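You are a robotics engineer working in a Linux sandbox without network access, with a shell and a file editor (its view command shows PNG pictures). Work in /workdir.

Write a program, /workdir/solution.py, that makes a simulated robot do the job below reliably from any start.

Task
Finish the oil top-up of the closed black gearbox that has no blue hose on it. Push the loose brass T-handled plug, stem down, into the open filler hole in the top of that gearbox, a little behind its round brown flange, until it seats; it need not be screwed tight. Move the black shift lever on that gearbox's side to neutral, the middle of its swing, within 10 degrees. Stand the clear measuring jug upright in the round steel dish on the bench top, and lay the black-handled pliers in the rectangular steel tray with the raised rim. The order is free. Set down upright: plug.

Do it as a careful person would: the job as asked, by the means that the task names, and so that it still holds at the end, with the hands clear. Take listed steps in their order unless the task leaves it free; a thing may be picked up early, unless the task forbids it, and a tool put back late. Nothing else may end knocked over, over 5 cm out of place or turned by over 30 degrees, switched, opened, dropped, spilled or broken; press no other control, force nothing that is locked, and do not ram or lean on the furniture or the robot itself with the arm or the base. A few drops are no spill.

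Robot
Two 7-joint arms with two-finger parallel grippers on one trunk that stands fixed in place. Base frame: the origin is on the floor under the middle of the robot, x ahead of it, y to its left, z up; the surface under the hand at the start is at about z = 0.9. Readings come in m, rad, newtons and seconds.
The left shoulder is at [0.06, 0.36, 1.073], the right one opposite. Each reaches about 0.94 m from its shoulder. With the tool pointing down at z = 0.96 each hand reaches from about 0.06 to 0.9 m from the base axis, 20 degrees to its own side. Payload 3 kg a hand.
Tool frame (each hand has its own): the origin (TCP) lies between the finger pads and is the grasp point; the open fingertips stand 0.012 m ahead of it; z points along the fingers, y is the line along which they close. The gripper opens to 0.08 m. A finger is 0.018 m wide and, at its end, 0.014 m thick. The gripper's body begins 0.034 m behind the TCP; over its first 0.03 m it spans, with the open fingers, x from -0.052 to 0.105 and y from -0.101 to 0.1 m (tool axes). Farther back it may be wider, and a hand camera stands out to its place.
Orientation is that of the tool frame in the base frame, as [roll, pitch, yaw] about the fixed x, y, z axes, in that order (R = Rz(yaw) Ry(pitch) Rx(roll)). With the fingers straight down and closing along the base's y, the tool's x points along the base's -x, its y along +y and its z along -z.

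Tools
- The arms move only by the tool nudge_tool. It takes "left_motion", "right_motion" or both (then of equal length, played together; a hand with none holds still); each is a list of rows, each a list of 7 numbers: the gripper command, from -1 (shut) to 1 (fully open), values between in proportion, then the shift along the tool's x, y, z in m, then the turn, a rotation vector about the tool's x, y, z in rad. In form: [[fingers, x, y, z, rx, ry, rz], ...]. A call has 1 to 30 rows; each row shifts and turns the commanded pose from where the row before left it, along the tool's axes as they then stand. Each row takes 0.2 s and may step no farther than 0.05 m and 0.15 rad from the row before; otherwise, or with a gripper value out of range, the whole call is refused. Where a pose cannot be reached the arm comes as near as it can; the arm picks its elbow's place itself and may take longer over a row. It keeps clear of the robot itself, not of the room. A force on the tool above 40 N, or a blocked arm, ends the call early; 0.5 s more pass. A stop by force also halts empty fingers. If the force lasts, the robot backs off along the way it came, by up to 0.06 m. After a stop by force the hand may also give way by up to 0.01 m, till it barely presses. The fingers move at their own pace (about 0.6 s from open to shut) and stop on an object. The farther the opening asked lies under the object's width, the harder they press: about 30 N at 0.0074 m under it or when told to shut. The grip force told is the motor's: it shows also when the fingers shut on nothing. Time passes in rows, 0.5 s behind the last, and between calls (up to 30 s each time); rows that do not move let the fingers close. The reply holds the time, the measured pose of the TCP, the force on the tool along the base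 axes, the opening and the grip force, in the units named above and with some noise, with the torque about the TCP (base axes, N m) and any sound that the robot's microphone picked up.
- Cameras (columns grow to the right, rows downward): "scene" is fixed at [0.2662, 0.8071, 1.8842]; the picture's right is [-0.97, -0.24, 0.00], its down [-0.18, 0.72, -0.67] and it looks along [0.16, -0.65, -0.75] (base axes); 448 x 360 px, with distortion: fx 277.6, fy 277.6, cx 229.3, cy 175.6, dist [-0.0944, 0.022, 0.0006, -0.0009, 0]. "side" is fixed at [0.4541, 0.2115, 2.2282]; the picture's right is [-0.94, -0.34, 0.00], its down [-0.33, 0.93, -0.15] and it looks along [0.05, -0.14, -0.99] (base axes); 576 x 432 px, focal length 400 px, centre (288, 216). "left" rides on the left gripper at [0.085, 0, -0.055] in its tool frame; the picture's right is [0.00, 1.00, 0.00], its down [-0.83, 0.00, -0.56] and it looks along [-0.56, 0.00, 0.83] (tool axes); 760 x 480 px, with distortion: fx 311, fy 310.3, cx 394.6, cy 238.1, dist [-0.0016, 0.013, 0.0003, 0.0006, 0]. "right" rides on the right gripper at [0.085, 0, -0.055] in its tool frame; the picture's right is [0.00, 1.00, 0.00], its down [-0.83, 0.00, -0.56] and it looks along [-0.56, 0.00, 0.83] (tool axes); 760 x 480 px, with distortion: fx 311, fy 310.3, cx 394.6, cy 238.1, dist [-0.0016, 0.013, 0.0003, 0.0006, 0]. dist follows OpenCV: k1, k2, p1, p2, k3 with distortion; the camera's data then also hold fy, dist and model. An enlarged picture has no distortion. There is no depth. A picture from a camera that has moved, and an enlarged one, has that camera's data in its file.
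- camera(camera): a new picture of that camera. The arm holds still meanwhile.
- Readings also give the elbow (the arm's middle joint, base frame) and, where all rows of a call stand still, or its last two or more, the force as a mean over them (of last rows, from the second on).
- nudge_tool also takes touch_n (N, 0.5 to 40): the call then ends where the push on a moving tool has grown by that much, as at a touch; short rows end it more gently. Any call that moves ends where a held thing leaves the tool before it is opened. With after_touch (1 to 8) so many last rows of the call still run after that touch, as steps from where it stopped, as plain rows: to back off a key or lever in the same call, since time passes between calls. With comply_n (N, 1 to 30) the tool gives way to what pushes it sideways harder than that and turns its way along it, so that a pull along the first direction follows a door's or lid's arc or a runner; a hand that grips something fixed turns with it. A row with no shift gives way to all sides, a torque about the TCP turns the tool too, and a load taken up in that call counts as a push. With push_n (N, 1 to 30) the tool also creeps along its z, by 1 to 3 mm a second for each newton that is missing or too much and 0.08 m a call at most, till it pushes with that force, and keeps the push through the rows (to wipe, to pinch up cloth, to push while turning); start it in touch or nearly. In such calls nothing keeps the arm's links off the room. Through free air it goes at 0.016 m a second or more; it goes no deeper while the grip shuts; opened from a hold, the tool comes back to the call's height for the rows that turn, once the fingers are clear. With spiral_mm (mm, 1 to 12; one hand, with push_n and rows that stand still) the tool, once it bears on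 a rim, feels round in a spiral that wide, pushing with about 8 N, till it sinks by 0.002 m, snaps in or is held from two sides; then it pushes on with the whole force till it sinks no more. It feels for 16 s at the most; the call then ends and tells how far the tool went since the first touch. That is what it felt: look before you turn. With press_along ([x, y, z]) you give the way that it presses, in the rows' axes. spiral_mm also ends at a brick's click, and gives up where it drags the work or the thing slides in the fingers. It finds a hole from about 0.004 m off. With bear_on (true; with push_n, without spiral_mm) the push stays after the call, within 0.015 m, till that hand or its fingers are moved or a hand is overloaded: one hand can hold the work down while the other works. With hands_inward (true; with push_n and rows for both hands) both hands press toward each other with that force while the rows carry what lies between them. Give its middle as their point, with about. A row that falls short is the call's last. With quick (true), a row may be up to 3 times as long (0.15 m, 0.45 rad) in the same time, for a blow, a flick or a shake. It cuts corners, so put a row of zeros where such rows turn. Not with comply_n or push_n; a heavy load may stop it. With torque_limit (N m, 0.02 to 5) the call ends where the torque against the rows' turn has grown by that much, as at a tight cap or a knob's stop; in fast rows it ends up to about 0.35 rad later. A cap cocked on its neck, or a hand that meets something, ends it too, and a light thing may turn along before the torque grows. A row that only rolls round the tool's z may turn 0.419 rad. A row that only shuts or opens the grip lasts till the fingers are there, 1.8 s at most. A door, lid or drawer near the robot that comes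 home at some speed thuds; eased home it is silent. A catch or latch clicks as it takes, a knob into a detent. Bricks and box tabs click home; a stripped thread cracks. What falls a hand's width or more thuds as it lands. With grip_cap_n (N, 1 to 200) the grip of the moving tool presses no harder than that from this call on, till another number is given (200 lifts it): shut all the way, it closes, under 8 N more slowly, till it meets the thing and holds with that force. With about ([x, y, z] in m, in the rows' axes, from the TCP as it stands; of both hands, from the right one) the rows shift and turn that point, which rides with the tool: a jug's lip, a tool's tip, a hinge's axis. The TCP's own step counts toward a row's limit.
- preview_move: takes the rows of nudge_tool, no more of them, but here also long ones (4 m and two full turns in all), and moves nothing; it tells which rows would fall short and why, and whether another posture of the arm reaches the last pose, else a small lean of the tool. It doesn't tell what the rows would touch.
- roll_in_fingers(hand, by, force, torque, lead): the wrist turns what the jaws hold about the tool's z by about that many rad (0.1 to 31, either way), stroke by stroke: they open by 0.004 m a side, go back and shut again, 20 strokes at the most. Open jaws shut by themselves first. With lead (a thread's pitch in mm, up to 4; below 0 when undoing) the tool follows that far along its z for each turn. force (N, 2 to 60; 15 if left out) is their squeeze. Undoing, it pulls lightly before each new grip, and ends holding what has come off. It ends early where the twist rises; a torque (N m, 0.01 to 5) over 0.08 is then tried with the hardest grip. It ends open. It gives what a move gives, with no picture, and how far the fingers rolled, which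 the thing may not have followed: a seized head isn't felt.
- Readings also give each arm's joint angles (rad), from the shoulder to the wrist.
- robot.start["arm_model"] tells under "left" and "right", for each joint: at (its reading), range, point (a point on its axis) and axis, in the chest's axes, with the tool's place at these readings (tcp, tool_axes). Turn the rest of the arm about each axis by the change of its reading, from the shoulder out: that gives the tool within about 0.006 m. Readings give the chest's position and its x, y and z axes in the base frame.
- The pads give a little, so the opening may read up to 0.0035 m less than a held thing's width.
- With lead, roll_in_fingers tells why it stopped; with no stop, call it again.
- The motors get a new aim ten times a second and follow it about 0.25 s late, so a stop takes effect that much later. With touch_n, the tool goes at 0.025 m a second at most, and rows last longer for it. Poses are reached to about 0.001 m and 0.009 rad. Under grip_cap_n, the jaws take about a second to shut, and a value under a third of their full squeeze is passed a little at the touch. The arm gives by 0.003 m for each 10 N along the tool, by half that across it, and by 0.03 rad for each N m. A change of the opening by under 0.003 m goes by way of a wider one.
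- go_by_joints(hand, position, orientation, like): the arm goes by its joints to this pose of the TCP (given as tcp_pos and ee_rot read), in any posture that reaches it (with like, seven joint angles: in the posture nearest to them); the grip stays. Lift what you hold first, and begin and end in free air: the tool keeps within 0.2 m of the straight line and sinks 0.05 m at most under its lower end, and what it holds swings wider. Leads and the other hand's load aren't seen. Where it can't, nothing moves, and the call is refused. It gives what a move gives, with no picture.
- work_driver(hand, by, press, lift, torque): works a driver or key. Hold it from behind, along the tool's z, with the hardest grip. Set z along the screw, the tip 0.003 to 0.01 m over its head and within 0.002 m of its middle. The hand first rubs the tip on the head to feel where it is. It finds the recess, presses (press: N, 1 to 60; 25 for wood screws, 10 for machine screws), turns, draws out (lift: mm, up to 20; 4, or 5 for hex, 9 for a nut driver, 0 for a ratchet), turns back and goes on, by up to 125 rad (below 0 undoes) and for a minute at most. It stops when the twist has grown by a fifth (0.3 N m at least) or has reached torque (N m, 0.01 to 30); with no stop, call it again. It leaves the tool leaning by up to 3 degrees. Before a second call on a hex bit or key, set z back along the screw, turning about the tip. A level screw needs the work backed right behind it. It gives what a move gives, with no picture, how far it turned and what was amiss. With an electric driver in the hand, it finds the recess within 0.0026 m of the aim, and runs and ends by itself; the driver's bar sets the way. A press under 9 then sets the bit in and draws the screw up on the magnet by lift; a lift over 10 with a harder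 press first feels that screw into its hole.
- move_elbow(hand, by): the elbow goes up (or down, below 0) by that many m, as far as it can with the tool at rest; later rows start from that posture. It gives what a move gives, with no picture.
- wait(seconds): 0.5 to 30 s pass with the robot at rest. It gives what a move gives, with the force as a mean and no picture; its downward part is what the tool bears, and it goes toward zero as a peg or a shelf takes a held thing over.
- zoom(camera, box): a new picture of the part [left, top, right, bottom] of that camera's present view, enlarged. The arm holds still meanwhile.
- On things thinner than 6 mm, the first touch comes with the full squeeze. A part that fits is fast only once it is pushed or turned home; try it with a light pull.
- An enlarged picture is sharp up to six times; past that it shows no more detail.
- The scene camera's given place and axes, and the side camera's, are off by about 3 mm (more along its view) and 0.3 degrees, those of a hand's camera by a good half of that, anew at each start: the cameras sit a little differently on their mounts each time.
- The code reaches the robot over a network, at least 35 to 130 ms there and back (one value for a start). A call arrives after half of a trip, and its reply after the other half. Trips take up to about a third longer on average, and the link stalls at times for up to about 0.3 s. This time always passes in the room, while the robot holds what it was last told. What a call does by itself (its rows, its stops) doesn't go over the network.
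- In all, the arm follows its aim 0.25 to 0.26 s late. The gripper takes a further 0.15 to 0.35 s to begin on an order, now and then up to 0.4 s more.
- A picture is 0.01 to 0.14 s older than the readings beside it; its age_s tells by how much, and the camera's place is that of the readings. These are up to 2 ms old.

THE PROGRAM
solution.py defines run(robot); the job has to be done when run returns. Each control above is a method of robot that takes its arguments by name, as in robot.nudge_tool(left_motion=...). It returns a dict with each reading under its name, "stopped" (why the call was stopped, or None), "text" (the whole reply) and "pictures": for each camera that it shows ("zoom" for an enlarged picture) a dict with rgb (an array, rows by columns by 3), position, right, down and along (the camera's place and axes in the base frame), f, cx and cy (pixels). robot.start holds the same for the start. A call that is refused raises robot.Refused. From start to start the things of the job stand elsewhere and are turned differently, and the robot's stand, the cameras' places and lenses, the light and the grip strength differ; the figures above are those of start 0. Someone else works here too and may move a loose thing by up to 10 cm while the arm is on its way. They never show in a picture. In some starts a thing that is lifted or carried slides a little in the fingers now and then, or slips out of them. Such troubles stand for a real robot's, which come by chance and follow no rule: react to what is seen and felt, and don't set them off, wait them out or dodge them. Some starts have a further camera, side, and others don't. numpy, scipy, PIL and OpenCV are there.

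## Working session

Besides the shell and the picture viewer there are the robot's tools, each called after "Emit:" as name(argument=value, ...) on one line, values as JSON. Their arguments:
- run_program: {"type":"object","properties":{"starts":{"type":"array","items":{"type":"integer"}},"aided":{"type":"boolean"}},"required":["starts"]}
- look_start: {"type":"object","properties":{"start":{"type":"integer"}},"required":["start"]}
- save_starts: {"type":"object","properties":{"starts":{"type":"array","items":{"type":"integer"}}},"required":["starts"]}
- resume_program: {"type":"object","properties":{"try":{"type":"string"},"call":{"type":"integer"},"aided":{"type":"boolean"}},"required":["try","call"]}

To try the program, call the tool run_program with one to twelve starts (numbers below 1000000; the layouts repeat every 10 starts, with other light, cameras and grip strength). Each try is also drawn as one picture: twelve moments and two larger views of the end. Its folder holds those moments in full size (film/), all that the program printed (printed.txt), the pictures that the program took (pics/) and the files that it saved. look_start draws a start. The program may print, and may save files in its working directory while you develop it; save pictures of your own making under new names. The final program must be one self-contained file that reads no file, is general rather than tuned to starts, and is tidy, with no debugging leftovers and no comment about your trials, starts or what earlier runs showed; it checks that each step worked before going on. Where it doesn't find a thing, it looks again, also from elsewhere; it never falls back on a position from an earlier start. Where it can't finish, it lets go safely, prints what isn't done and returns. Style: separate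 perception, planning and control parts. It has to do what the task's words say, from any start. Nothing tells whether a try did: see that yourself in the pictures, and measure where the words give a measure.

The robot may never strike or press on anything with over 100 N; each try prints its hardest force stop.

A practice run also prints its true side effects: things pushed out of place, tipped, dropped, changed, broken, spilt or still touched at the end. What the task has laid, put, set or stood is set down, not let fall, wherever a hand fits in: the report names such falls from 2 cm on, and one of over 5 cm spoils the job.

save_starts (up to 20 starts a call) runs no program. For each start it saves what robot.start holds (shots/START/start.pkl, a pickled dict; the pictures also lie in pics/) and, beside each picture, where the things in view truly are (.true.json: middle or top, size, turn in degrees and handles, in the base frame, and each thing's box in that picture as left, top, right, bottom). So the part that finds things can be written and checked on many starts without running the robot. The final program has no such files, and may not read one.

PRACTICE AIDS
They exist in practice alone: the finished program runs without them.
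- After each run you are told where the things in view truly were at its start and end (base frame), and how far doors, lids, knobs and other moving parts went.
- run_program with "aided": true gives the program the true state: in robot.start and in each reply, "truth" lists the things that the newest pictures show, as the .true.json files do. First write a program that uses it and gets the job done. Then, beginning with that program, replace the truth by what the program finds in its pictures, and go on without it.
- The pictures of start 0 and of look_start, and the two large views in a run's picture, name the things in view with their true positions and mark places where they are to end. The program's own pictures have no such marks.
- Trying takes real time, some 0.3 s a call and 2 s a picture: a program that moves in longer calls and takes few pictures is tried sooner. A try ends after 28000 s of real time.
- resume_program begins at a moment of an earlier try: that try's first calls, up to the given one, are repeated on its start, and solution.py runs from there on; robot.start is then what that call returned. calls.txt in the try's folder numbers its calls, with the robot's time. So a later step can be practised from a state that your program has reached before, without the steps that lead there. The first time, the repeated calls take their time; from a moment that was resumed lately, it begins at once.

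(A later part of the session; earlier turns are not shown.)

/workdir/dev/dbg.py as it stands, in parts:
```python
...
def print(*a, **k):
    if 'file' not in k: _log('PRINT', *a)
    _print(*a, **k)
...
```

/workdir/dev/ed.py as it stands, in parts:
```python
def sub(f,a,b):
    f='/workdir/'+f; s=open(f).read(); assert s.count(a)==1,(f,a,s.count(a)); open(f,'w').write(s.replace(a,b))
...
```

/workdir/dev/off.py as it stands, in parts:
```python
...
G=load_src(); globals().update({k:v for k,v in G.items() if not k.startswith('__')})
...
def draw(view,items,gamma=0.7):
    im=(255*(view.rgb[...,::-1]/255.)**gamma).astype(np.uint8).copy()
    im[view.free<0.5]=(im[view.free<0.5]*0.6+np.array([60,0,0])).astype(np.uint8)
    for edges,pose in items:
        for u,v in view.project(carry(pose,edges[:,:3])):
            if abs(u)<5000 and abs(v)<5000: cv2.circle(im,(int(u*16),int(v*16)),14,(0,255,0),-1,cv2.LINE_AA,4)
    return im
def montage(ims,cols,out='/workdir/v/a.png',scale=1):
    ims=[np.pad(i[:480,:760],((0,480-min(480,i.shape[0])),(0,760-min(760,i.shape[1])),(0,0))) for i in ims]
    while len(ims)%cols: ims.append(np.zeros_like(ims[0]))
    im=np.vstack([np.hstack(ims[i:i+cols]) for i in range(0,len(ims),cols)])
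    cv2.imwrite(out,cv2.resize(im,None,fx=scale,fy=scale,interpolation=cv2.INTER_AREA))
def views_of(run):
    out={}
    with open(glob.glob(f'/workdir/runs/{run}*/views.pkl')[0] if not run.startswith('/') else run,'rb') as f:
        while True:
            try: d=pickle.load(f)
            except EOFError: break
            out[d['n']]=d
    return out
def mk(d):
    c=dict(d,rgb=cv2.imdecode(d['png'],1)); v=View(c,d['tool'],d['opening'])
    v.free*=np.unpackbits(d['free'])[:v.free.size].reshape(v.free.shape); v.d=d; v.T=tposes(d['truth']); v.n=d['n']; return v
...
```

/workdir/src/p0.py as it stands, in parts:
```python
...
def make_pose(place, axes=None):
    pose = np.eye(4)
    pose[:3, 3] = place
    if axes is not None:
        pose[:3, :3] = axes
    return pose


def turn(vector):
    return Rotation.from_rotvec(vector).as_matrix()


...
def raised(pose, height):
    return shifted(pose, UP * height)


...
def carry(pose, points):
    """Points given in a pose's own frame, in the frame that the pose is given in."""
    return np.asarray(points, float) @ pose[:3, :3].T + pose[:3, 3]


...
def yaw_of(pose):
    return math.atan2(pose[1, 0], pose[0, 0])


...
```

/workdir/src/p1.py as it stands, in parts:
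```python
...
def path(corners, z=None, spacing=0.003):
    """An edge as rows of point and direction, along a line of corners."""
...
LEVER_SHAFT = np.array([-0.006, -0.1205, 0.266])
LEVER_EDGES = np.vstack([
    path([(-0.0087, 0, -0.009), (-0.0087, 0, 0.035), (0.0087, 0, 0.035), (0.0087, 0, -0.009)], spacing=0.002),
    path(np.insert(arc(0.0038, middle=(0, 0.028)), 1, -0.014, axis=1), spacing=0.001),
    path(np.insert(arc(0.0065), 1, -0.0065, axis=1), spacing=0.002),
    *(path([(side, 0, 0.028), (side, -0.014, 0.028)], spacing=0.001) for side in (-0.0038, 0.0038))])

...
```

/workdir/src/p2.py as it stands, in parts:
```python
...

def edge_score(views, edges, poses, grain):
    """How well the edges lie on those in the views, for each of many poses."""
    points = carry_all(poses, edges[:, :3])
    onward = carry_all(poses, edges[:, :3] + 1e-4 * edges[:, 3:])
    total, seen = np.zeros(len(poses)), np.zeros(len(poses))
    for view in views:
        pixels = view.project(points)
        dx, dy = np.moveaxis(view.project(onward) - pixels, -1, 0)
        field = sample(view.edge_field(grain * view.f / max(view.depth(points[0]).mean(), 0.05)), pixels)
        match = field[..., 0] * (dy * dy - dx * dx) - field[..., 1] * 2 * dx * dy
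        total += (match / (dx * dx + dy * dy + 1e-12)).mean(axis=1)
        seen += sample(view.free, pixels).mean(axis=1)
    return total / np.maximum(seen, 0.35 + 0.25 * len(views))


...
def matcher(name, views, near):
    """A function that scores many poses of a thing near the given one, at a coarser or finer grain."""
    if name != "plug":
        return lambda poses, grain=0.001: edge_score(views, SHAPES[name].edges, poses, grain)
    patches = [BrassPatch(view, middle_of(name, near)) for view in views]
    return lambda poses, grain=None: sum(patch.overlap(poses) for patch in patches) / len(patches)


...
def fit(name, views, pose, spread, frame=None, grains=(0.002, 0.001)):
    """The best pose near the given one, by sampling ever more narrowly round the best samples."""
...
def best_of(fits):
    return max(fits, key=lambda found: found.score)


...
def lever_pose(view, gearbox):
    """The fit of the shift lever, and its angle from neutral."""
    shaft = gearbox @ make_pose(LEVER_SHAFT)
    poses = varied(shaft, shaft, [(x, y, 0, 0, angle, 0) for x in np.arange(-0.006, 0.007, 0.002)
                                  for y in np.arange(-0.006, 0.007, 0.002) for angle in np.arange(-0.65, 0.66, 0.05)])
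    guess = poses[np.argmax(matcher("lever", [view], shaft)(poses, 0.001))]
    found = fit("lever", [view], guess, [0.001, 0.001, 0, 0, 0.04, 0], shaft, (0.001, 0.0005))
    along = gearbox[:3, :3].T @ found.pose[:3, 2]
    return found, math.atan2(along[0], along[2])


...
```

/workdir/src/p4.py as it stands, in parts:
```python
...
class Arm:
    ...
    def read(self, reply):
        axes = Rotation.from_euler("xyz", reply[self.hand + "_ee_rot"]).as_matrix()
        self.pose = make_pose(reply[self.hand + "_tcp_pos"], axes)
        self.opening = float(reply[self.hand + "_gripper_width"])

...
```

```bash
cd /workdir && awk -F'[][ ]+' '{n=$2+0} n>=60 && n<=160' runs/022_start67/log.txt | grep -v "  fit \[.*\] 0\.[0-4]" | grep -v "sight 1\|fit \[" | cut -c1-190; cat dev/off.py; cat dev/w10.py
```

```text
[ 60  81.8]    mv l 4  [0.5399 0.2399 0.9502] w 0.0242 j7 -1.222  
[ 62  83.1]    mv l 1  [0.5366 0.2399 0.9491] w 0.0242 j7 -1.199  
[ 63  85.3]    mv l 8 {'touch_n': 3} [0.5378 0.2389 0.9134] w 0.0242 j7 -1.243  
[ 65  86.7]    mv l 1 {'grip_cap_n': 200} [0.5378 0.2389 0.9134] w 0.009 j7 -1.243  
[ 66  88.3]    mv l 5  [0.5356 0.2397 0.9654] w 0.009 j7 -1.182  
[ 68  89.2]    mv l 1  [0.535  0.2391 0.9667] w 0.009 j7 -1.178  
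[ 69  91.8]    mv l 13  [0.4114 0.3783 0.9664] w 0.0 j7 -0.843 STOP stopped in row 11 (left hand): the held thing left the tool; the commanded pose is now the measured one 
[ 69  91.8] PRINT pliers: stopped in row 11 (left hand): the held thing left the tool; the commanded pose is now the measured one
[ 70  93.4]    mv l 1 {'grip_cap_n': 200} [0.412  0.3771 0.9661] w 0.0249 j7 -0.845  
[ 71  95.8]    mv l 9 {'touch_n': 8} [0.4111 0.3773 1.0128] w 0.0249 j7 -0.841  
[ 72  97.0]    mv r 1 {'grip_cap_n': 200} [ 0.3112 -0.2699  1.3704] w 0.0797 j7 0.068  
[ 73  99.6]    mv l 10  [0.3601 0.3765 1.3727] w 0.0249 j7 -0.866  
[ 74 102.0]    mv l 9  [0.3073 0.2686 1.3691] w 0.0249 j7 0.248  
[ 75 103.8]    mv l 1 {'grip_cap_n': 200} [0.3075 0.2688 1.3689] w 0.08 j7 0.246  
[ 77 103.8] sight 2 [0.5, 0.46, 0.45, 0.4, 0.38] pliers (0.4801,0.3185,0.9000) y87 t0 err[6.7 8.4 4. ] -4 1.9s
[ 77 103.8] sight 2 [0.49, 0.41, 0.37, 0.34, 0.3] pliers (0.4800,0.3168,0.9000) y87 t0 err[6.6 6.8 4. ] -4 0.4s
[ 83 103.8] plans_to_goal pliers 2 [('l', 3.96, -110), ('l', 4.67, 69)] 0.0s
[ 85 113.2]    mv l 16  [0.3816 0.3215 1.3704] w 0.0239 j7 -1.56  
[ 86 115.8]    mv l 10  [0.5    0.3179 1.0269] w 0.0239 j7 -1.66  
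[ 87 115.8] plans_to_goal pliers 3 [('l', 3.23, -105), ('l', 3.81, -73), ('l', 4.0, 74)] 0.0s
[ 89 117.4]    mv l 1  [0.5005 0.3183 1.0467] w 0.0239 j7 -1.653  
[ 90 118.5]    mv l 2  [0.4894 0.3128 1.0471] w 0.0239 j7 -1.426  
[ 92 120.5]    mv l 4  [0.4916 0.3217 0.9713] w 0.0239 j7 -1.456  
[ 94 122.0]    mv l 2  [0.4915 0.3117 0.9676] w 0.0239 j7 -1.395  
[ 95 124.0]    mv l 7 {'touch_n': 3} [0.4925 0.3174 0.9342] w 0.0239 j7 -1.403  
[ 97 125.2]    mv l 1 {'grip_cap_n': 200} [0.4927 0.3172 0.9364] w 0.0001 j7 -1.403  
[ 97 125.2] PRINT pliers: the fingers did not close on the pliers
[ 98 126.8]    mv l 1 {'grip_cap_n': 200} [0.4925 0.3172 0.9365] w 0.0249 j7 -1.403  
[ 99 129.2]    mv l 9 {'touch_n': 8} [0.4908 0.3105 0.9765] w 0.0249 j7 -1.396  
[100 132.0]    mv l 11  [0.3661 0.3111 1.3726] w 0.0249 j7 -1.482  
[101 135.8]    mv l 16  [0.3096 0.2707 1.3703] w 0.0249 j7 0.243  
[102 137.6]    mv l 1 {'grip_cap_n': 200} [0.3092 0.2706 1.3705] w 0.08 j7 0.241  
[104 137.6] sight 2 [0.47, 0.46, 0.45, 0.41, 0.36] pliers (0.4826,0.3118,0.9000) y87 t0 err[7.3 1.7 4. ] -4 1.8s
[104 137.6] sight 2 [0.48, 0.41, 0.39, 0.36, 0.33] pliers (0.4826,0.3190,0.9000) y87 t0 err[7.2 9.  4. ] -5 0.4s
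[110 137.6] plans_to_goal pliers 2 [('l', 3.68, -110), ('l', 4.39, 69)] 0.0s
[112 146.7]    mv l 16  [0.3846 0.3198 1.369 ] w 0.0243 j7 -1.566  
[113 149.2]    mv l 10  [0.5066 0.3197 1.0237] w 0.0243 j7 -1.688  
[115 151.3]    mv l 4  [0.4972 0.3179 0.9625] w 0.0243 j7 -1.513  
[117 152.6]    mv l 1  [0.4958 0.3188 0.9621] w 0.0243 j7 -1.513  
[118 154.6]    mv l 7 {'touch_n': 3} [0.4951 0.3227 0.9268] w 0.0243 j7 -1.545  
[120 155.9]    mv l 1 {'grip_cap_n': 200} [0.4953 0.3226 0.927 ] w 0.0096 j7 -1.545  
[121 157.5]    mv l 5  [0.4949 0.3164 0.9781] w 0.0096 j7 -1.501  
[123 159.7]    mv l 8  [0.4207 0.4218 0.9772] w 0.0 j7 -1.365 STOP stopped in row 8 (left hand): the held thing left the tool; the commanded pose is now the measured one 
[123 159.7] PRINT pliers: stopped in row 8 (left hand): the held thing left the tool; the commanded pose is now the measured one
[124 160.9]    mv l 1 {'grip_cap_n': 200} [0.4208 0.4211 0.9768] w 0.0249 j7 -1.367  
[125 163.5]    mv l 10 {'touch_n': 8} [0.4221 0.4207 1.0231] w 0.0249 j7 -1.365  
[126 165.9]    mv l 9  [0.372  0.4172 1.3688] w 0.0249 j7 -1.415  
[127 169.1]    mv l 13  [0.3101 0.2698 1.3704] w 0.0249 j7 0.188  
[128 170.7]    mv l 1 {'grip_cap_n': 200} [0.3102 0.2696 1.3703] w 0.0802 j7 0.187  
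[130 170.7] sight 2 [0.46, 0.45, 0.41, 0.4, 0.36] pliers (0.3928,-0.6298,0.9000) y-91 t0 err[ -85.3 -977.1  -18. ] -177 2.0s
[130 170.7] sight 2 [0.46, 0.41, 0.4, 0.38, 0.36] pliers (0.4880,0.3500,0.9000) y86 t0 err[ 10.    2.7 -18. ] -0 0.4s
[136 170.7] plans_to_goal pliers 1 [('l', 4.57, -78)] 0.0s
[138 179.2]    mv l 12  [0.3464 0.3596 1.3687] w 0.0233 j7 -1.141  
[139 181.8]    mv l 10  [0.4686 0.3609 1.0254] w 0.0233 j7 -1.204  
[141 183.9]    mv l 4  [0.4524 0.3567 0.9583] w 0.0233 j7 -1.22  
[143 185.2]    mv l 1  [0.4549 0.3565 0.9595] w 0.0233 j7 -1.22  
[144 187.4]    mv l 8 {'touch_n': 3} [0.4592 0.3555 0.9236] w 0.0233 j7 -1.26  
[146 188.8]    mv l 1 {'grip_cap_n': 200} [0.4592 0.3554 0.9237] w 0.0092 j7 -1.26  
[147 190.4]    mv l 5  [0.4537 0.3583 0.9745] w 0.0092 j7 -1.215  
[149 192.5]    mv l 7  [0.3606 0.4386 0.9739] w 0.0092 j7 -0.859  
[150 193.2]    mv l 1  [0.3606 0.4389 0.9647] w 0.0092 j7 -0.86  
[153 194.6]    mv l 1  [0.3629 0.4319 0.9661] w 0.0092 j7 -0.85  
[154 197.7]    mv l 13 {'touch_n': 3} [0.3618 0.431  0.9163] w 0.0092 j7 -0.848 STOP stopped in row 13 (left hand): the force on the tool passed its limit at 40 N (the readings are from afte
[155 199.2]    mv l 1 {'grip_cap_n': 200} [0.3617 0.4311 0.9163] w 0.0243 j7 -0.848  
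[156 200.4]    mv l 3  [0.3627 0.4295 0.9511] w 0.0243 j7 -0.846  
[157 201.4]    mv l 2  [0.3618 0.4289 1.0264] w 0.0243 j7 -0.852  
[158 201.4] plans_to_goal plug 3 [('r', 3.91, 89), ('r', 4.86, 89), ('r', 6.67, 89)] 0.0s
[159 204.7]    mv l 9  [0.31   0.4279 1.3739] w 0.0243 j7 -0.899  
[160 206.9]    mv l 8  [0.3115 0.2716 1.3714] w 0.0243 j7 0.126  
import sys,json,glob,pickle,time,cv2,numpy as np
np.set_printoptions(precision=4,suppress=True,linewidth=170)
def load_src(parts=('p0','p1','p2','p3','p4')):
    g={}
    exec(compile(''.join(open(f'/workdir/src/{p}.py').read() for p in parts),'sol','exec'),g); return g
G=load_src(); globals().update({k:v for k,v in G.items() if not k.startswith('__')})
def tool_of(c):
    r,d,a=[np.array(c[k]) for k in('right','down','along')]
    y=r; z=-0.563*d+0.8264*a; x=-0.8264*d-0.563*a
    return make_pose(np.array(c['position'])-0.085*x+0.055*z,np.column_stack([x,y,z]))
def vw(c,w=0.08): return View(c,tool_of(c),w)
def png(path,w=0.08):
    c=json.load(open(path[:-4]+'.json')); c['rgb']=cv2.imread(path)[...,::-1]; return vw(c,w)
def tdict(lists):
    d={}
    for t in lists:
        for x in t: d.setdefault(x['name'],{}).update(x)
    return d
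def shot_truth(s):
    L=[]
    for f in glob.glob(f'/workdir/shots/{s}/pics/*.true.json'):
        t=json.load(open(f)); L.append(t if isinstance(t,list) else t.get('things',t))
    return tdict(L)
def tposes(d):
    o={}
    if 'bolted shift lever' in d: p=d['bolted shift lever']['pivot']; o['gearbox']=standing(p[0]+.006,p[1]+.1005,0)
    if 'centre' in d.get('bolted gearbox', {}): p = d['bolted gearbox']['centre']; o['gearbox'] = standing(p[0] - .069, p[1] + .0165, 0)
    if 'measuring jug' in d: t=d['measuring jug']; a=np.radians(t['yaw']); o['jug']=standing(t['centre'][0]-.0145*np.cos(a),t['centre'][1]-.0145*np.sin(a),a,t['foot_top_z'][0])
    if 'parts dish' in d and 'top' in d['parts dish']: o['dish']=standing(*d['parts dish']['top'][:2],0)
    if 'drying tray' in d and 'top' in d['drying tray']: t=d['drying tray']; o['tray']=standing(*t['top'][:2],np.radians(t['yaw']))
    if 'circlip pliers' in d: t=d['circlip pliers']; o['pliers']=standing(*t['centre'][:2],np.radians(t['yaw']),t['foot_top_z'][0]+.002)@inverse(standing(.572,.369,-np.pi/2))@standing(0.5585,0.378,np.radians(83.6))
    if 'oil filler plug' in d: t=d['oil filler plug']; o['plug']=standing(*t['centre'][:2],np.radians(t['yaw']),t['foot_top_z'][0])
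    return o
def draw(view,items,gamma=0.7):
    im=(255*(view.rgb[...,::-1]/255.)**gamma).astype(np.uint8).copy()
    im[view.free<0.5]=(im[view.free<0.5]*0.6+np.array([60,0,0])).astype(np.uint8)
    for edges,pose in items:
        for u,v in view.project(carry(pose,edges[:,:3])):
            if abs(u)<5000 and abs(v)<5000: cv2.circle(im,(int(u*16),int(v*16)),14,(0,255,0),-1,cv2.LINE_AA,4)
    return im
def montage(ims,cols,out='/workdir/v/a.png',scale=1):
    ims=[np.pad(i[:480,:760],((0,480-min(480,i.shape[0])),(0,760-min(760,i.shape[1])),(0,0))) for i in ims]
    while len(ims)%cols: ims.append(np.zeros_like(ims[0]))
    im=np.vstack([np.hstack(ims[i:i+cols]) for i in range(0,len(ims),cols)])
    cv2.imwrite(out,cv2.resize(im,None,fx=scale,fy=scale,interpolation=cv2.INTER_AREA))
def views_of(run):
    out={}
    with open(glob.glob(f'/workdir/runs/{run}*/views.pkl')[0] if not run.startswith('/') else run,'rb') as f:
        while True:
            try: d=pickle.load(f)
            except EOFError: break
            out[d['n']]=d
    return out
def mk(d):
    c=dict(d,rgb=cv2.imdecode(d['png'],1)); v=View(c,d['tool'],d['opening'])
    v.free*=np.unpackbits(d['free'])[:v.free.size].reshape(v.free.shape); v.d=d; v.T=tposes(d['truth']); v.n=d['n']; return v
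def draw_plug(v,P,gamma=0.7,crop=0.035):
    im=(255*(v.rgb[...,::-1]/255.)**gamma).astype(np.uint8).copy()
    m=carry(P,PLUG_MIDDLE); c=v.project(m); s=240/(crop*v.f/v.depth(m))
    A=np.array([[s,0,380-s*c[0]],[0,s,240-s*c[1]]]); im=cv2.warpAffine(im,A,(760,480),flags=cv2.INTER_CUBIC)
    for part in G['PLUG_PARTS']:
        px=(v.project(carry(P,part))-c)*s+[380,240]
        cv2.polylines(im,[cv2.convexHull((px*16).astype(np.int32))],True,(0,255,0),1,cv2.LINE_AA,4)
    cv2.putText(im,str(getattr(v,'n','')),(140,20),0,0.7,(0,255,255),2)
    return im
def fit_views(run,name):
    L=[l for l in open(glob.glob(f'/workdir/runs/{run}*/log.txt')[0]) if ' fit [' in l and f' {name} ' in l]
    return sorted({int(l.split('fit [')[1].split(']')[0].split(',')[-1]) for l in L})
from off import *
V=views_of('021_start53'); ims=[]
for n in (322,329,344,356,359,352):
    v=mk(V[n]); T=v.T['pliers']; best=None
    L=fit_level('pliers',[v],T)
    for roll in (-0.26,0,0.26):
      for pitch in (-0.1,0,0.1):
        P=T@make_pose([0,0,0.004+abs(roll)*0.02+abs(pitch)*0.05],turn([roll,pitch,0]))
        f=fit('pliers',[v],P,[0.004]*3+[0.06]*3,grains=(0.004,0.002,0.001))
        if best is None or f.score>best.score: best=f
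    print(n,round(L.score,2),round(best.score,2),best.pose[:3,3],np.degrees(Rotation.from_matrix(best.pose[:3,:3]).as_euler('xyz')),v.d['truth']['circlip pliers'])
    ims.append(draw(v,[(PLIERS_EDGES,best.pose)]))
montage(ims,3,scale=0.8)
```

```bash
cd /workdir && grep "^\[15[0-8]" runs/022_start67/log.txt | cut -c1-260; ls runs/022_start67 runs/022_start67/film | head -40; cat > dev/w11.py <<'E'
from off import *
V=views_of('022_start66'); ims=[]
for n in (21,31,89):
    v=mk(V[n]); gb=V[n]['world']['gearbox']
    f,a=lever_pose(v,gb); print(n,f.score,np.degrees(a))
    ims.append(draw(v,[],0.5)); ims.append(draw(v,[(LEVER_EDGES,f.pose)],0.5))
montage(ims,2,scale=0.9)
E
cd dev && python w11.py
```

```text
[150 193.2]    mv l 1  [0.3606 0.4389 0.9647] w 0.0092 j7 -0.86  
[151 193.2] sight 1 [0.59, 0.53, 0.4, 0.37, 0.23] tray (0.3895,0.4221,0.9000) y116 t0 err[ 6.5 -7.9 -0. ] -0 0.4s
[151 193.2]   fit [151] 0.59 tray (0.3865,0.4281,0.9000) y116 t0 err[ 3.5 -1.9 -0. ] -0
[151 193.2]   fit [151] 0.59 tray (0.3895,0.4221,0.9000) y116 t0 err[ 6.5 -7.9 -0. ] -0
[153 194.6]    mv l 1  [0.3629 0.4319 0.9661] w 0.0092 j7 -0.85  
[154 197.7]    mv l 13 {'touch_n': 3} [0.3618 0.431  0.9163] w 0.0092 j7 -0.848 STOP stopped in row 13 (left hand): the force on the tool passed its limit at 40 N (the readings are from after the 
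[155 199.2]    mv l 1 {'grip_cap_n': 200} [0.3617 0.4311 0.9163] w 0.0243 j7 -0.848  
[156 200.4]    mv l 3  [0.3627 0.4295 0.9511] w 0.0243 j7 -0.846  
[157 201.4]    mv l 2  [0.3618 0.4289 1.0264] w 0.0243 j7 -0.852  
[158 201.4] sight 1 [0.87, 0.49, 0.37, 0.33, 0.27] pliers (0.3869,0.4323,0.9000) y116 t0 err[ 3.1 -3.2 -4. ] 0 0.3s
[158 201.4]   fit [158] 0.86 pliers (0.3852,0.4342,0.9032) y116 t0 err[ 1.4 -1.3 -0.8] -0
[158 201.4]   fit [158] 0.87 pliers (0.3869,0.4322,0.9000) y116 t0 err[ 3.2 -3.3 -4. ] 0
[158 201.4]   fit [158] 0.90 pliers (0.3869,0.4327,0.9002) y116 t3 err[ 3.2 -2.8 -3.8] -0
[158 201.4]   fit [158] 0.84 pliers (0.3838,0.4356,0.9050) y115 t1 err[-0.   0.2  1. ] -0
[158 201.4]   fit [158] 0.61 pliers (0.3818,0.4373,0.9258) y116 t6 err[-2.   1.9 21.8] 1
[158 201.4] sight 1 [0.69, 0.43, 0.34, 0.24, 0.07] tray (0.3846,0.4319,0.9000) y116 t0 err[-1.4 -0.1 -0. ] 0 0.2s
[158 201.4]   fit [158] 0.57 tray (0.3885,0.4236,0.9000) y116 t0 err[ 2.5 -8.4 -0. ] -0
[158 201.4]   fit [158] 0.69 tray (0.3846,0.4318,0.9000) y116 t0 err[-1.4 -0.2 -0. ] 0
[158 201.4] plans_to_goal plug 3 [('r', 3.91, 89), ('r', 4.86, 89), ('r', 6.67, 89)] 0.0s
runs/022_start67:
calls.txt
film
film.png
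log.txt
pics
printed.txt
solution.py
views.pkl

runs/022_start67/film:
00_0s.png
01_17s.png
02_36s.png
03_53s.png
04_73s.png
05_92s.png
06_116s.png
07_138s.png
08_164s.png
09_194s.png
10_230s.png
11_266s.png
21 0.5220658199532531 30.873368663182017
31 0.5165867711059213 7.286383647431231
89 0.5904563730024349 4.156324108731829
```

View /workdir/v/a.png

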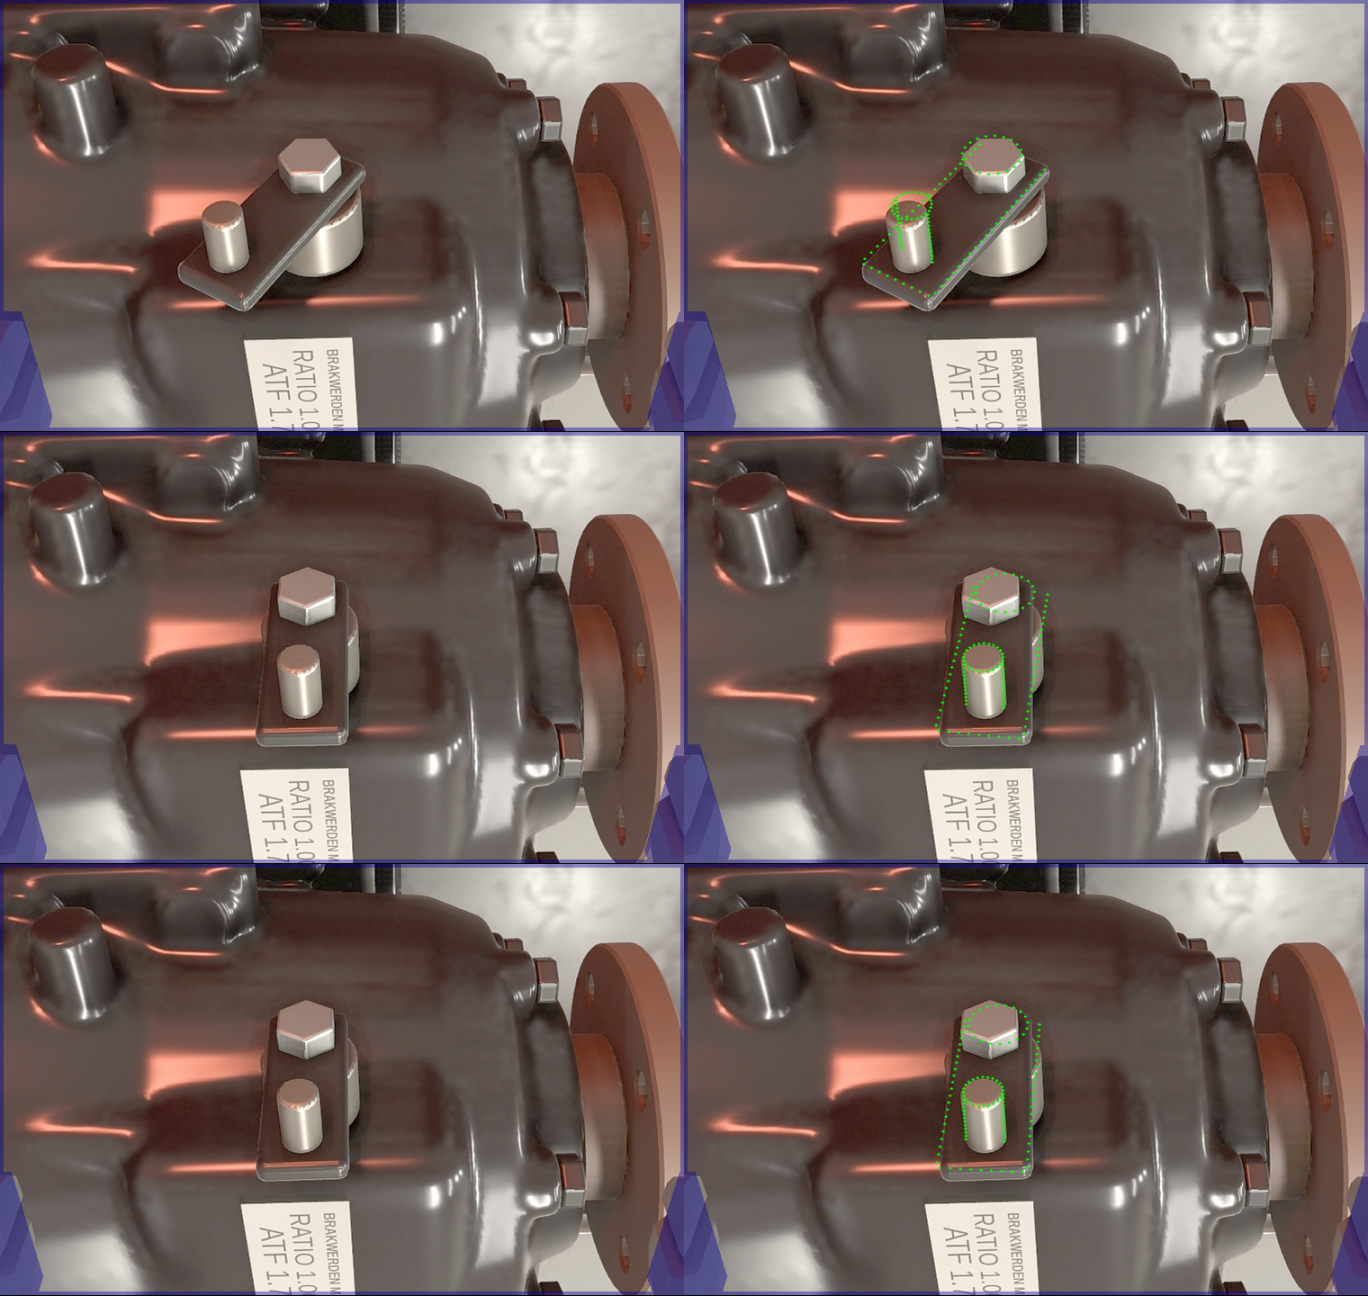

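```bash
cd /workdir/dev && cat > lv_collect.py <<'E'
from off import *
import re,os
out=[]
for d in sorted(glob.glob('/workdir/runs/0[12]*_start*')):
    if not os.path.exists(d+'/views.pkl') or not os.path.exists(d+'/log.txt'): continue
    L=[(int(m.group(1)),float(m.group(2)),float(m.group(3)),m.group(4)) for l in open(d+'/log.txt') for m in [re.match(r'\[ *(\d+) .*\] lever ([\d.]+) ([-\d.]+) true (\S+)',l)] if m]
    if not L: continue
    V=views_of(d+'/views.pkl')
    for n,s,a,t in L[:3]:
        if n in V and t!='None' and 'gearbox' in V[n]['world']: out.append((d[14:],n,s,a,float(t),V[n]))
pickle.dump(out,open('lv.pkl','wb')); print(len(out))
E
python lv_collect.py; cat > lv1.py <<'E'
from off import *
D=pickle.load(open('lv.pkl','rb'))
R=[]
for run,n,s,a,t,d in D:
    v=mk(d); f,an=lever_pose(v,d['world']['gearbox']); R.append((run,n,round(f.score,2),round(np.degrees(an)-t,1),t,round(np.degrees(yaw_of(d['world']['gearbox'])),1),np.round(1e3*(f.pose[:3,3]-carry(d['world']['gearbox'],LEVER_SHAFT)),1)))
e=np.array([r[3] for r in R]); print(len(e),e.std(),np.abs(e).max(), np.percentile([r[2] for r in R],[0,5,25,50]))
for r in sorted(R,key=lambda r:-abs(r[3]))[:14]: print(r)
print(); 
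for r in sorted(R,key=lambda r:r[2])[:8]: print(r)
E
python lv1.py
```

```text
79
79 2.0723123434865007 7.3 [0.45  0.5   0.525 0.6  ]
('022_start66', 42, 0.54, np.float64(7.3), -0.1, np.float64(-2.3), array([4.7, 3.2, 0.1]))
('022_start66', 31, 0.52, np.float64(7.2), 0.1, np.float64(-2.3), array([5. , 3.2, 0.1]))
('022_start63', 29, 0.8, np.float64(3.9), 0.0, np.float64(0.6), array([-2.3,  1.6,  0. ]))
('015_start26', 27, 0.71, np.float64(3.8), 0.2, np.float64(0.7), array([ 5.8,  9.4, -0.1]))
('014_start15', 24, 0.53, np.float64(-3.6), 31.9, np.float64(1.2), array([ 4.1, -1. ,  0. ]))
('015_start27', 25, 0.79, np.float64(3.6), 0.1, np.float64(0.8), array([-0.5,  5.6,  0. ]))
('022_start61', 36, 0.78, np.float64(3.4), 0.1, np.float64(2.0), array([-0.4,  1.6,  0. ]))
('022_start69', 37, 0.81, np.float64(3.3), 0.1, np.float64(1.4), array([-0. ,  1.5, -0. ]))
('018_start28', 25, 0.53, np.float64(-3.2), 31.9, np.float64(1.8), array([ 2.1, -1.4, -0. ]))
('021_start53', 27, 0.79, np.float64(3.2), -0.2, np.float64(1.0), array([-3.8,  2.3,  0. ]))
('014_start14', 34, 0.77, np.float64(3.1), 0.0, np.float64(2.1), array([-2.3, -0.2,  0. ]))
('020_start28', 25, 0.53, np.float64(-3.1), 31.9, np.float64(1.7), array([ 2.4, -1.1, -0. ]))
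('018_start21', 24, 0.51, np.float64(-3.0), 31.9, np.float64(1.7), array([2.4, 3.8, 0.1]))
('014_start14', 23, 0.54, np.float64(-2.8), 31.9, np.float64(2.1), array([ 0.8, -1.1,  0. ]))

('015_start28', 17, 0.45, np.float64(-1.9), 31.9, np.float64(-4.6), array([7.8, 6.4, 0.5]))
('015_start29', 26, 0.49, np.float64(-0.4), 31.9, np.float64(0.3), array([2.7, 5.2, 0. ]))
('015_start27', 15, 0.5, np.float64(-2.7), 31.9, np.float64(0.8), array([2.4, 3.4, 0.1]))
('020_start43', 17, 0.5, np.float64(-1.0), 31.9, np.float64(0.4), array([4.2, 0.6, 0. ]))
('022_start62', 25, 0.5, np.float64(-2.1), 31.9, np.float64(1.7), array([ 4. , -0.5, -0.1]))
('015_start25', 23, 0.51, np.float64(-0.4), 31.9, np.float64(0.1), array([ 4.2, -1.7, -0.2]))
('015_start26', 17, 0.51, np.float64(-1.8), 31.9, np.float64(0.7), array([8.2, 7.4, 0.5]))
('018_start21', 24, 0.51, np.float64(-3.0), 31.9, np.float64(1.7), array([2.4, 3.8, 0.1]))
```

```bash
cd /workdir/dev && cat > lv2.py <<'E'
from off import *
D=pickle.load(open('lv.pkl','rb'))
D=D[::2]+[x for x in D if x[0]=='022_start66'][1:2]
path,arc,edge_score,varied=G['path'],G['arc'],G['edge_score'],G['varied']
def model(p):
    w,z0,z1,d,r,L,R,h,ph,bx=p
    hexa=np.array([(R*np.cos(a),R*np.sin(a)) for a in ph+np.arange(7)*np.pi/3])
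    return np.vstack([
      path([(-w,0,z0),(-w,0,z1),(w,0,z1),(w,0,z0)],spacing=0.002),
      path(np.insert(arc(r,middle=(0,d)),1,-L,axis=1),spacing=0.001),
      path(np.insert(hexa,1,-h,axis=1),spacing=0.001),
      *(path([(s,0,d),(s,-L,d)],spacing=0.001) for s in(-r,r))])
p=np.array([0.0087,-0.009,0.035,0.028,0.0038,0.014,0.007,0.0065,0.0,0])
S=[]
for run,n,s,a,t,d in D:
    v=mk(d); gb=v.T['gearbox']; P=gb@make_pose(LEVER_SHAFT,turn([0,np.radians(t),0])); S.append([v,P,t])
def refit(E,wide):
    for s in S:
        for k,(r,st,g) in enumerate(((0.006,0.0007,0.0007),(0.0007,0.0002,0.0005)) if wide else ((0.0008,0.0002,0.0005),)):
            xs=np.arange(-r,r+1e-9,st); P=varied(s[1],np.eye(4),[(x,y,0,0,0,0) for x in xs for y in xs])
            s[1]=P[np.argmax(edge_score([s[0]],E,P,g))]
off=[(x,y,0,0,0,0) for x in(-2e-4,0,2e-4) for y in (-6e-4,-3e-4,0,3e-4,6e-4)]
def tot(p,dz=0):
    E=model(p); return np.array([edge_score([s[0]],E,varied(raised(s[1],dz),np.eye(4),off),0.0005).max() for s in S])
refit(model(p),True)
steps=np.array([3e-4,1e-3,5e-4,4e-4,2e-4,5e-4,3e-4,5e-4,0.26,0])
for it in range(7):
    for i in range(9):
        ks=(-2,-1,0,1,2) 
        sc=[tot(p+k*steps*np.eye(10)[i]).mean() for k in ks]; p=p+ks[int(np.argmax(sc))]*steps*np.eye(10)[i]
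    refit(model(p),it<2); t=tot(p); print(it,p*1e3,t.mean().round(3),t[[s[2]>10 for s in S]].mean().round(3),t.min().round(2),flush=True)
    if it>=2: steps*=0.6
print(np.array([1e3*(s[1][:3,3]-carry(s[0].T['gearbox'],LEVER_SHAFT)) for s in S]).mean(0))
montage([draw(s[0],[(model(p),s[1])],0.5) for s in S[:3]+S[-1:]],2)
E
time python lv2.py
```

```text
0 [  8.4  -7.   34.5  28.4   4.   13.5   6.4   7.  520.    0. ] 0.713 0.698 0.62
1 [  8.1  -6.   33.5  28.4   4.   13.    6.7   7.  520.    0. ] 0.761 0.749 0.68
2 [  8.1  -4.   33.5  28.    4.   12.5   6.7   7.  520.    0. ] 0.774 0.763 0.69
3 [  8.1   -2.8   33.5   27.76   4.12  12.2    6.7    7.   520.     0.  ] 0.784 0.775 0.68
4 [  8.1    -2.08   33.5    27.76    4.192  12.2     6.592   7.    520.      0.   ] 0.791 0.784 0.68
5 [  8.2296  -1.648   33.5     27.8464   4.192   12.308    6.592    7.     520.       0.    ] 0.796 0.789 0.71
6 [  8.1907  -1.3888  33.5648  27.8982   4.2179  12.308    6.592    7.0648 520.       0.    ] 0.8 0.794 0.71
[ 0.7146 -0.2366  0.    ]
real	0m8.074s
user	0m7.956s
sys	0m0.211s
```

View /workdir/v/a.png

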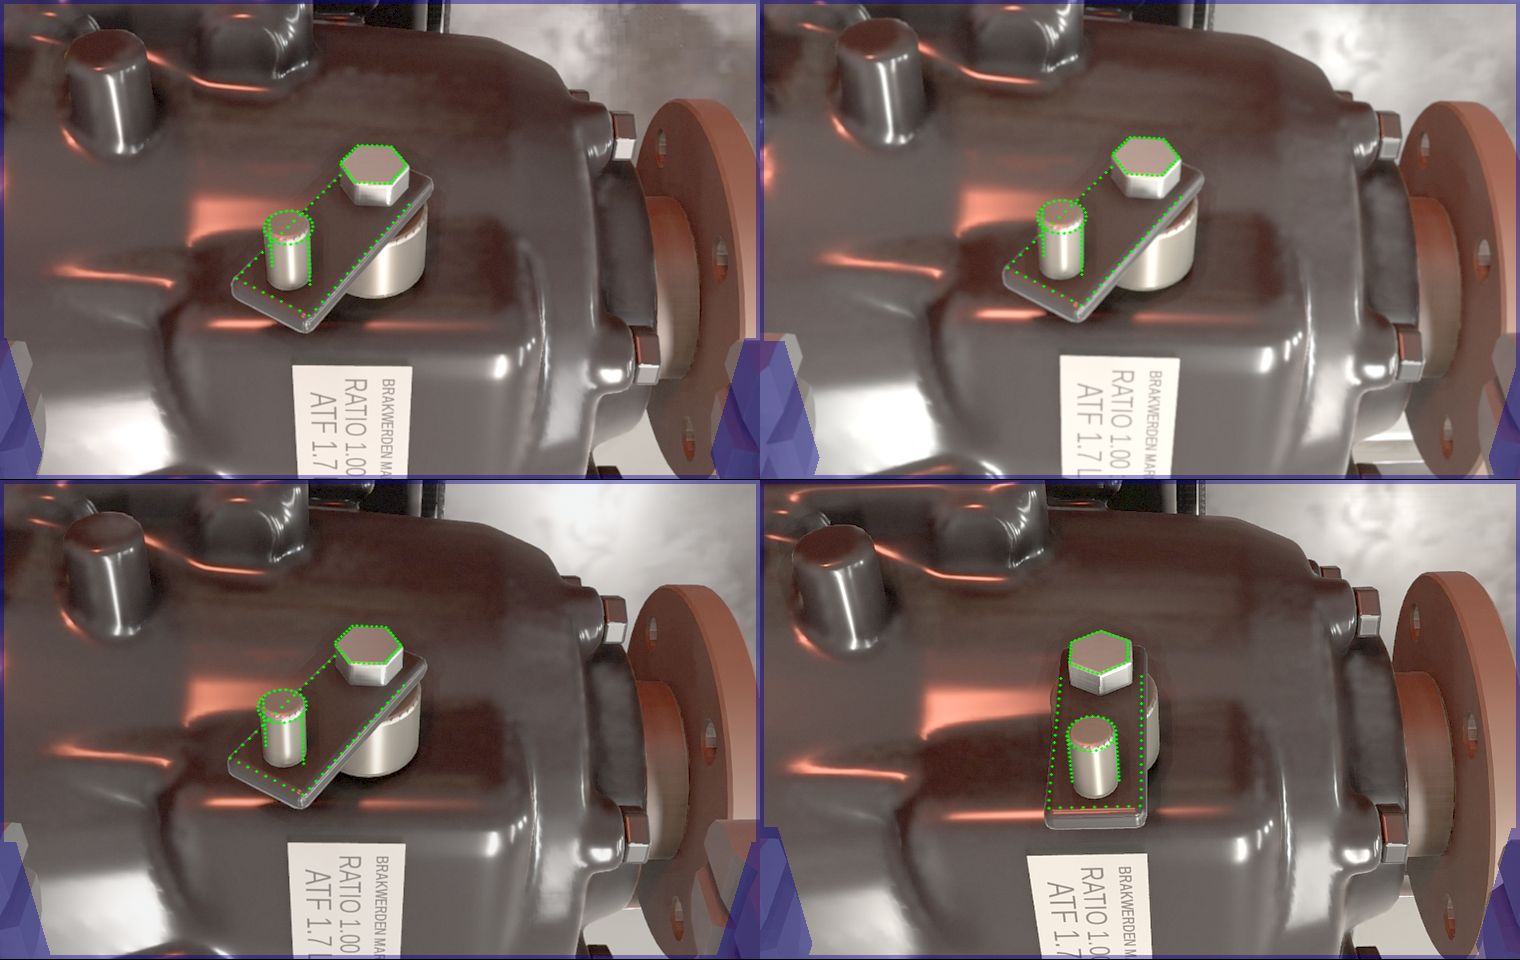

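```bash
cd /workdir/dev && cat ed.py | head -30; cat > e1.py <<'E'
from ed import *
sub('p1','''    path([(-0.0087, 0, -0.009), (-0.0087, 0, 0.035), (0.0087, 0, 0.035), (0.0087, 0, -0.009)], spacing=0.002),
    path(np.insert(arc(0.0038, middle=(0, 0.028)), 1, -0.014, axis=1), spacing=0.001),
    path(np.insert(arc(0.0065), 1, -0.0065, axis=1), spacing=0.002),
    *(path([(side, 0, 0.028), (side, -0.014, 0.028)], spacing=0.001) for side in (-0.0038, 0.0038))])''',
'''    path([(-0.0082, 0, -0.002), (-0.0082, 0, 0.0335), (0.0082, 0, 0.0335), (0.0082, 0, -0.002)], spacing=0.002),
    path(np.insert(arc(0.0041, middle=(0, 0.028)), 1, -0.0123, axis=1), spacing=0.001),
    path(np.insert(arc(0.0066)[::12, ::-1], 1, -0.007, axis=1), spacing=0.001),
    *(path([(side, 0, 0.028), (side, -0.0123, 0.028)], spacing=0.001) for side in (-0.0041, 0.0041))])''')
sub('p2','''    poses = varied(shaft, shaft, [(x, y, 0, 0, angle, 0) for x in np.arange(-0.006, 0.007, 0.002)
                                  for y in np.arange(-0.006, 0.007, 0.002) for angle in np.arange(-0.65, 0.66, 0.05)])
    guess = poses[np.argmax(matcher("lever", [view], shaft)(poses, 0.001))]
    found = fit("lever", [view], guess, [0.001, 0.001, 0, 0, 0.04, 0], shaft, (0.001, 0.0005))
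''','''    shifts = np.arange(-0.012, 0.0121, 0.0015)
    poses = varied(shaft, shaft, [(x, y, 0, 0, angle, 0) for x in shifts for y in shifts
                                  for angle in np.arange(-0.65, 0.66, 0.05)])
    guesses = poses[np.argsort(-matcher("lever", [view], shaft)(poses, 0.001))[:4]]
    found = best_of(fit("lever", [view], guess, [0.001, 0.001, 0, 0, 0.04, 0], shaft, (0.001, 0.0005))
                    for guess in guesses)
''')
E
python e1.py && time python lv1.py
```

```text
def sub(f,a,b):
    f='/workdir/'+f; s=open(f).read(); assert s.count(a)==1,(f,a,s.count(a)); open(f,'w').write(s.replace(a,b))
def span(f,a,b,new):
    f='/workdir/'+f; s=open(f).read(); i=s.index(a); j=s.index(b,i) if b else len(s); open(f,'w').write(s[:i]+new+s[j:])Traceback (most recent call last):
  File "/workdir/dev/e1.py", line 2, in <module>
    sub('p1','''    path([(-0.0087, 0, -0.009), (-0.0087, 0, 0.035), (0.0087, 0, 0.035), (0.0087, 0, -0.009)], spacing=0.002),
    ~~~^^^^^^^^^^^^^^^^^^^^^^^^^^^^^^^^^^^^^^^^^^^^^^^^^^^^^^^^^^^^^^^^^^^^^^^^^^^^^^^^^^^^^^^^^^^^^^^^^^^^^^^^^^^^^^^^^^^^^^^
        path(np.insert(arc(0.0038, middle=(0, 0.028)), 1, -0.014, axis=1), spacing=0.001),
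        ^^^^^^^^^^^^^^^^^^^^^^^^^^^^^^^^^^^^^^^^^^^^^^^^^^^^^^^^^^^^^^^^^^^^^^^^^^^^^^^^^^
    ...<4 lines>...
        path(np.insert(arc(0.0066)[::12, ::-1], 1, -0.007, axis=1), spacing=0.001),
        ^^^^^^^^^^^^^^^^^^^^^^^^^^^^^^^^^^^^^^^^^^^^^^^^^^^^^^^^^^^^^^^^^^^^^^^^^^^
        *(path([(side, 0, 0.028), (side, -0.0123, 0.028)], spacing=0.001) for side in (-0.0041, 0.0041))])''')
        ^^^^^^^^^^^^^^^^^^^^^^^^^^^^^^^^^^^^^^^^^^^^^^^^^^^^^^^^^^^^^^^^^^^^^^^^^^^^^^^^^^^^^^^^^^^^^^^^^^^^^^
  File "/workdir/dev/ed.py", line 2, in sub
    f='/workdir/'+f; s=open(f).read(); assert s.count(a)==1,(f,a,s.count(a)); open(f,'w').write(s.replace(a,b))
                       ~~~~^^^
FileNotFoundError: [Errno 2] No such file or directory: '/workdir/p1'
```

```bash
cd /workdir/dev && cat > ed.py <<'E'
def _f(f): return '/workdir/'+(f'src/{f}.py' if len(f)==2 else f)
def sub(f,a,b):
    f=_f(f); s=open(f).read(); assert s.count(a)==1,(f,a,s.count(a)); open(f,'w').write(s.replace(a,b))
def span(f,a,b,new):
    f=_f(f); s=open(f).read(); i=s.index(a); j=s.index(b,i) if b else len(s); open(f,'w').write(s[:i]+new+s[j:])
E
cp -r ../src ../src_022; python e1.py && time python lv1.py
```

```text
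79 0.444435409119645 1.4 [0.65 0.73 0.78 0.81]
('015_start28', 17, 0.65, np.float64(-1.4), 31.9, np.float64(-4.6), array([ 8.1,  8.7, -0.2]))
('018_start28', 35, 0.81, np.float64(-1.3), 0.2, np.float64(1.8), array([ 1.5, -1. , -0. ]))
('020_start28', 35, 0.8, np.float64(-1.3), 0.2, np.float64(1.7), array([ 1.6, -0.8, -0. ]))
('022_start60', 36, 0.83, np.float64(-1.2), 0.2, np.float64(1.3), array([ 4.6, -0.3, -0.2]))
('022_start64', 45, 0.84, np.float64(-1.2), 0.1, np.float64(1.4), array([ 0.5, -0.2, -0. ]))
('015_start21', 33, 0.83, np.float64(-1.1), 0.0, np.float64(1.7), array([ 1.1,  3.5, -0. ]))
('014_start15', 34, 0.81, np.float64(-1.0), 0.0, np.float64(1.2), array([ 3.3, -0.5, -0.1]))
('015_start28', 27, 0.79, np.float64(0.8), 0.0, np.float64(-4.6), array([ 7.3,  8.8, -0.5]))
('020_start34', 39, 0.84, np.float64(-0.8), -0.1, np.float64(1.8), array([-4.7,  1.9,  0.1]))
('021_start55', 35, 0.86, np.float64(-0.7), -0.0, np.float64(1.1), array([-0.8, -0.7, -0. ]))
('022_start66', 31, 0.84, np.float64(0.7), 0.1, np.float64(-2.3), array([8. , 1.6, 0.3]))
('022_start66', 42, 0.83, np.float64(0.7), -0.1, np.float64(-2.3), array([ 7.8,  1.8, -0.1]))
('015_start22', 37, 0.87, np.float64(-0.6), 0.2, np.float64(1.9), array([-1.1,  4.2, -0. ]))
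('018_start34', 39, 0.86, np.float64(-0.6), -0.2, np.float64(1.9), array([-4.8,  1.4,  0.1]))

('015_start28', 17, 0.65, np.float64(-1.4), 31.9, np.float64(-4.6), array([ 8.1,  8.7, -0.2]))
('014_start14', 23, 0.71, np.float64(-0.2), 31.9, np.float64(2.1), array([ 0.1, -1. , -0.1]))
('022_start66', 21, 0.71, np.float64(-0.3), 31.9, np.float64(-2.3), array([8.3, 1.8, 0.4]))
('014_start15', 24, 0.73, np.float64(-0.1), 31.9, np.float64(1.2), array([ 3.1, -0.6, -0.2]))
('015_start20', 33, 0.73, np.float64(-0.4), 31.9, np.float64(0.4), array([0.1, 3.1, 0. ]))
('018_start28', 25, 0.73, np.float64(-0.1), 31.9, np.float64(1.8), array([ 1.2, -1.2, -0.1]))
('018_start20', 27, 0.74, np.float64(-0.4), 31.9, np.float64(0.3), array([0.4, 2.8, 0. ]))
('022_start60', 26, 0.74, np.float64(-0.2), 31.9, np.float64(1.3), array([ 5.5,  1.1, -0.3]))
real	0m17.344s
user	0m16.542s
sys	0m1.428s
```

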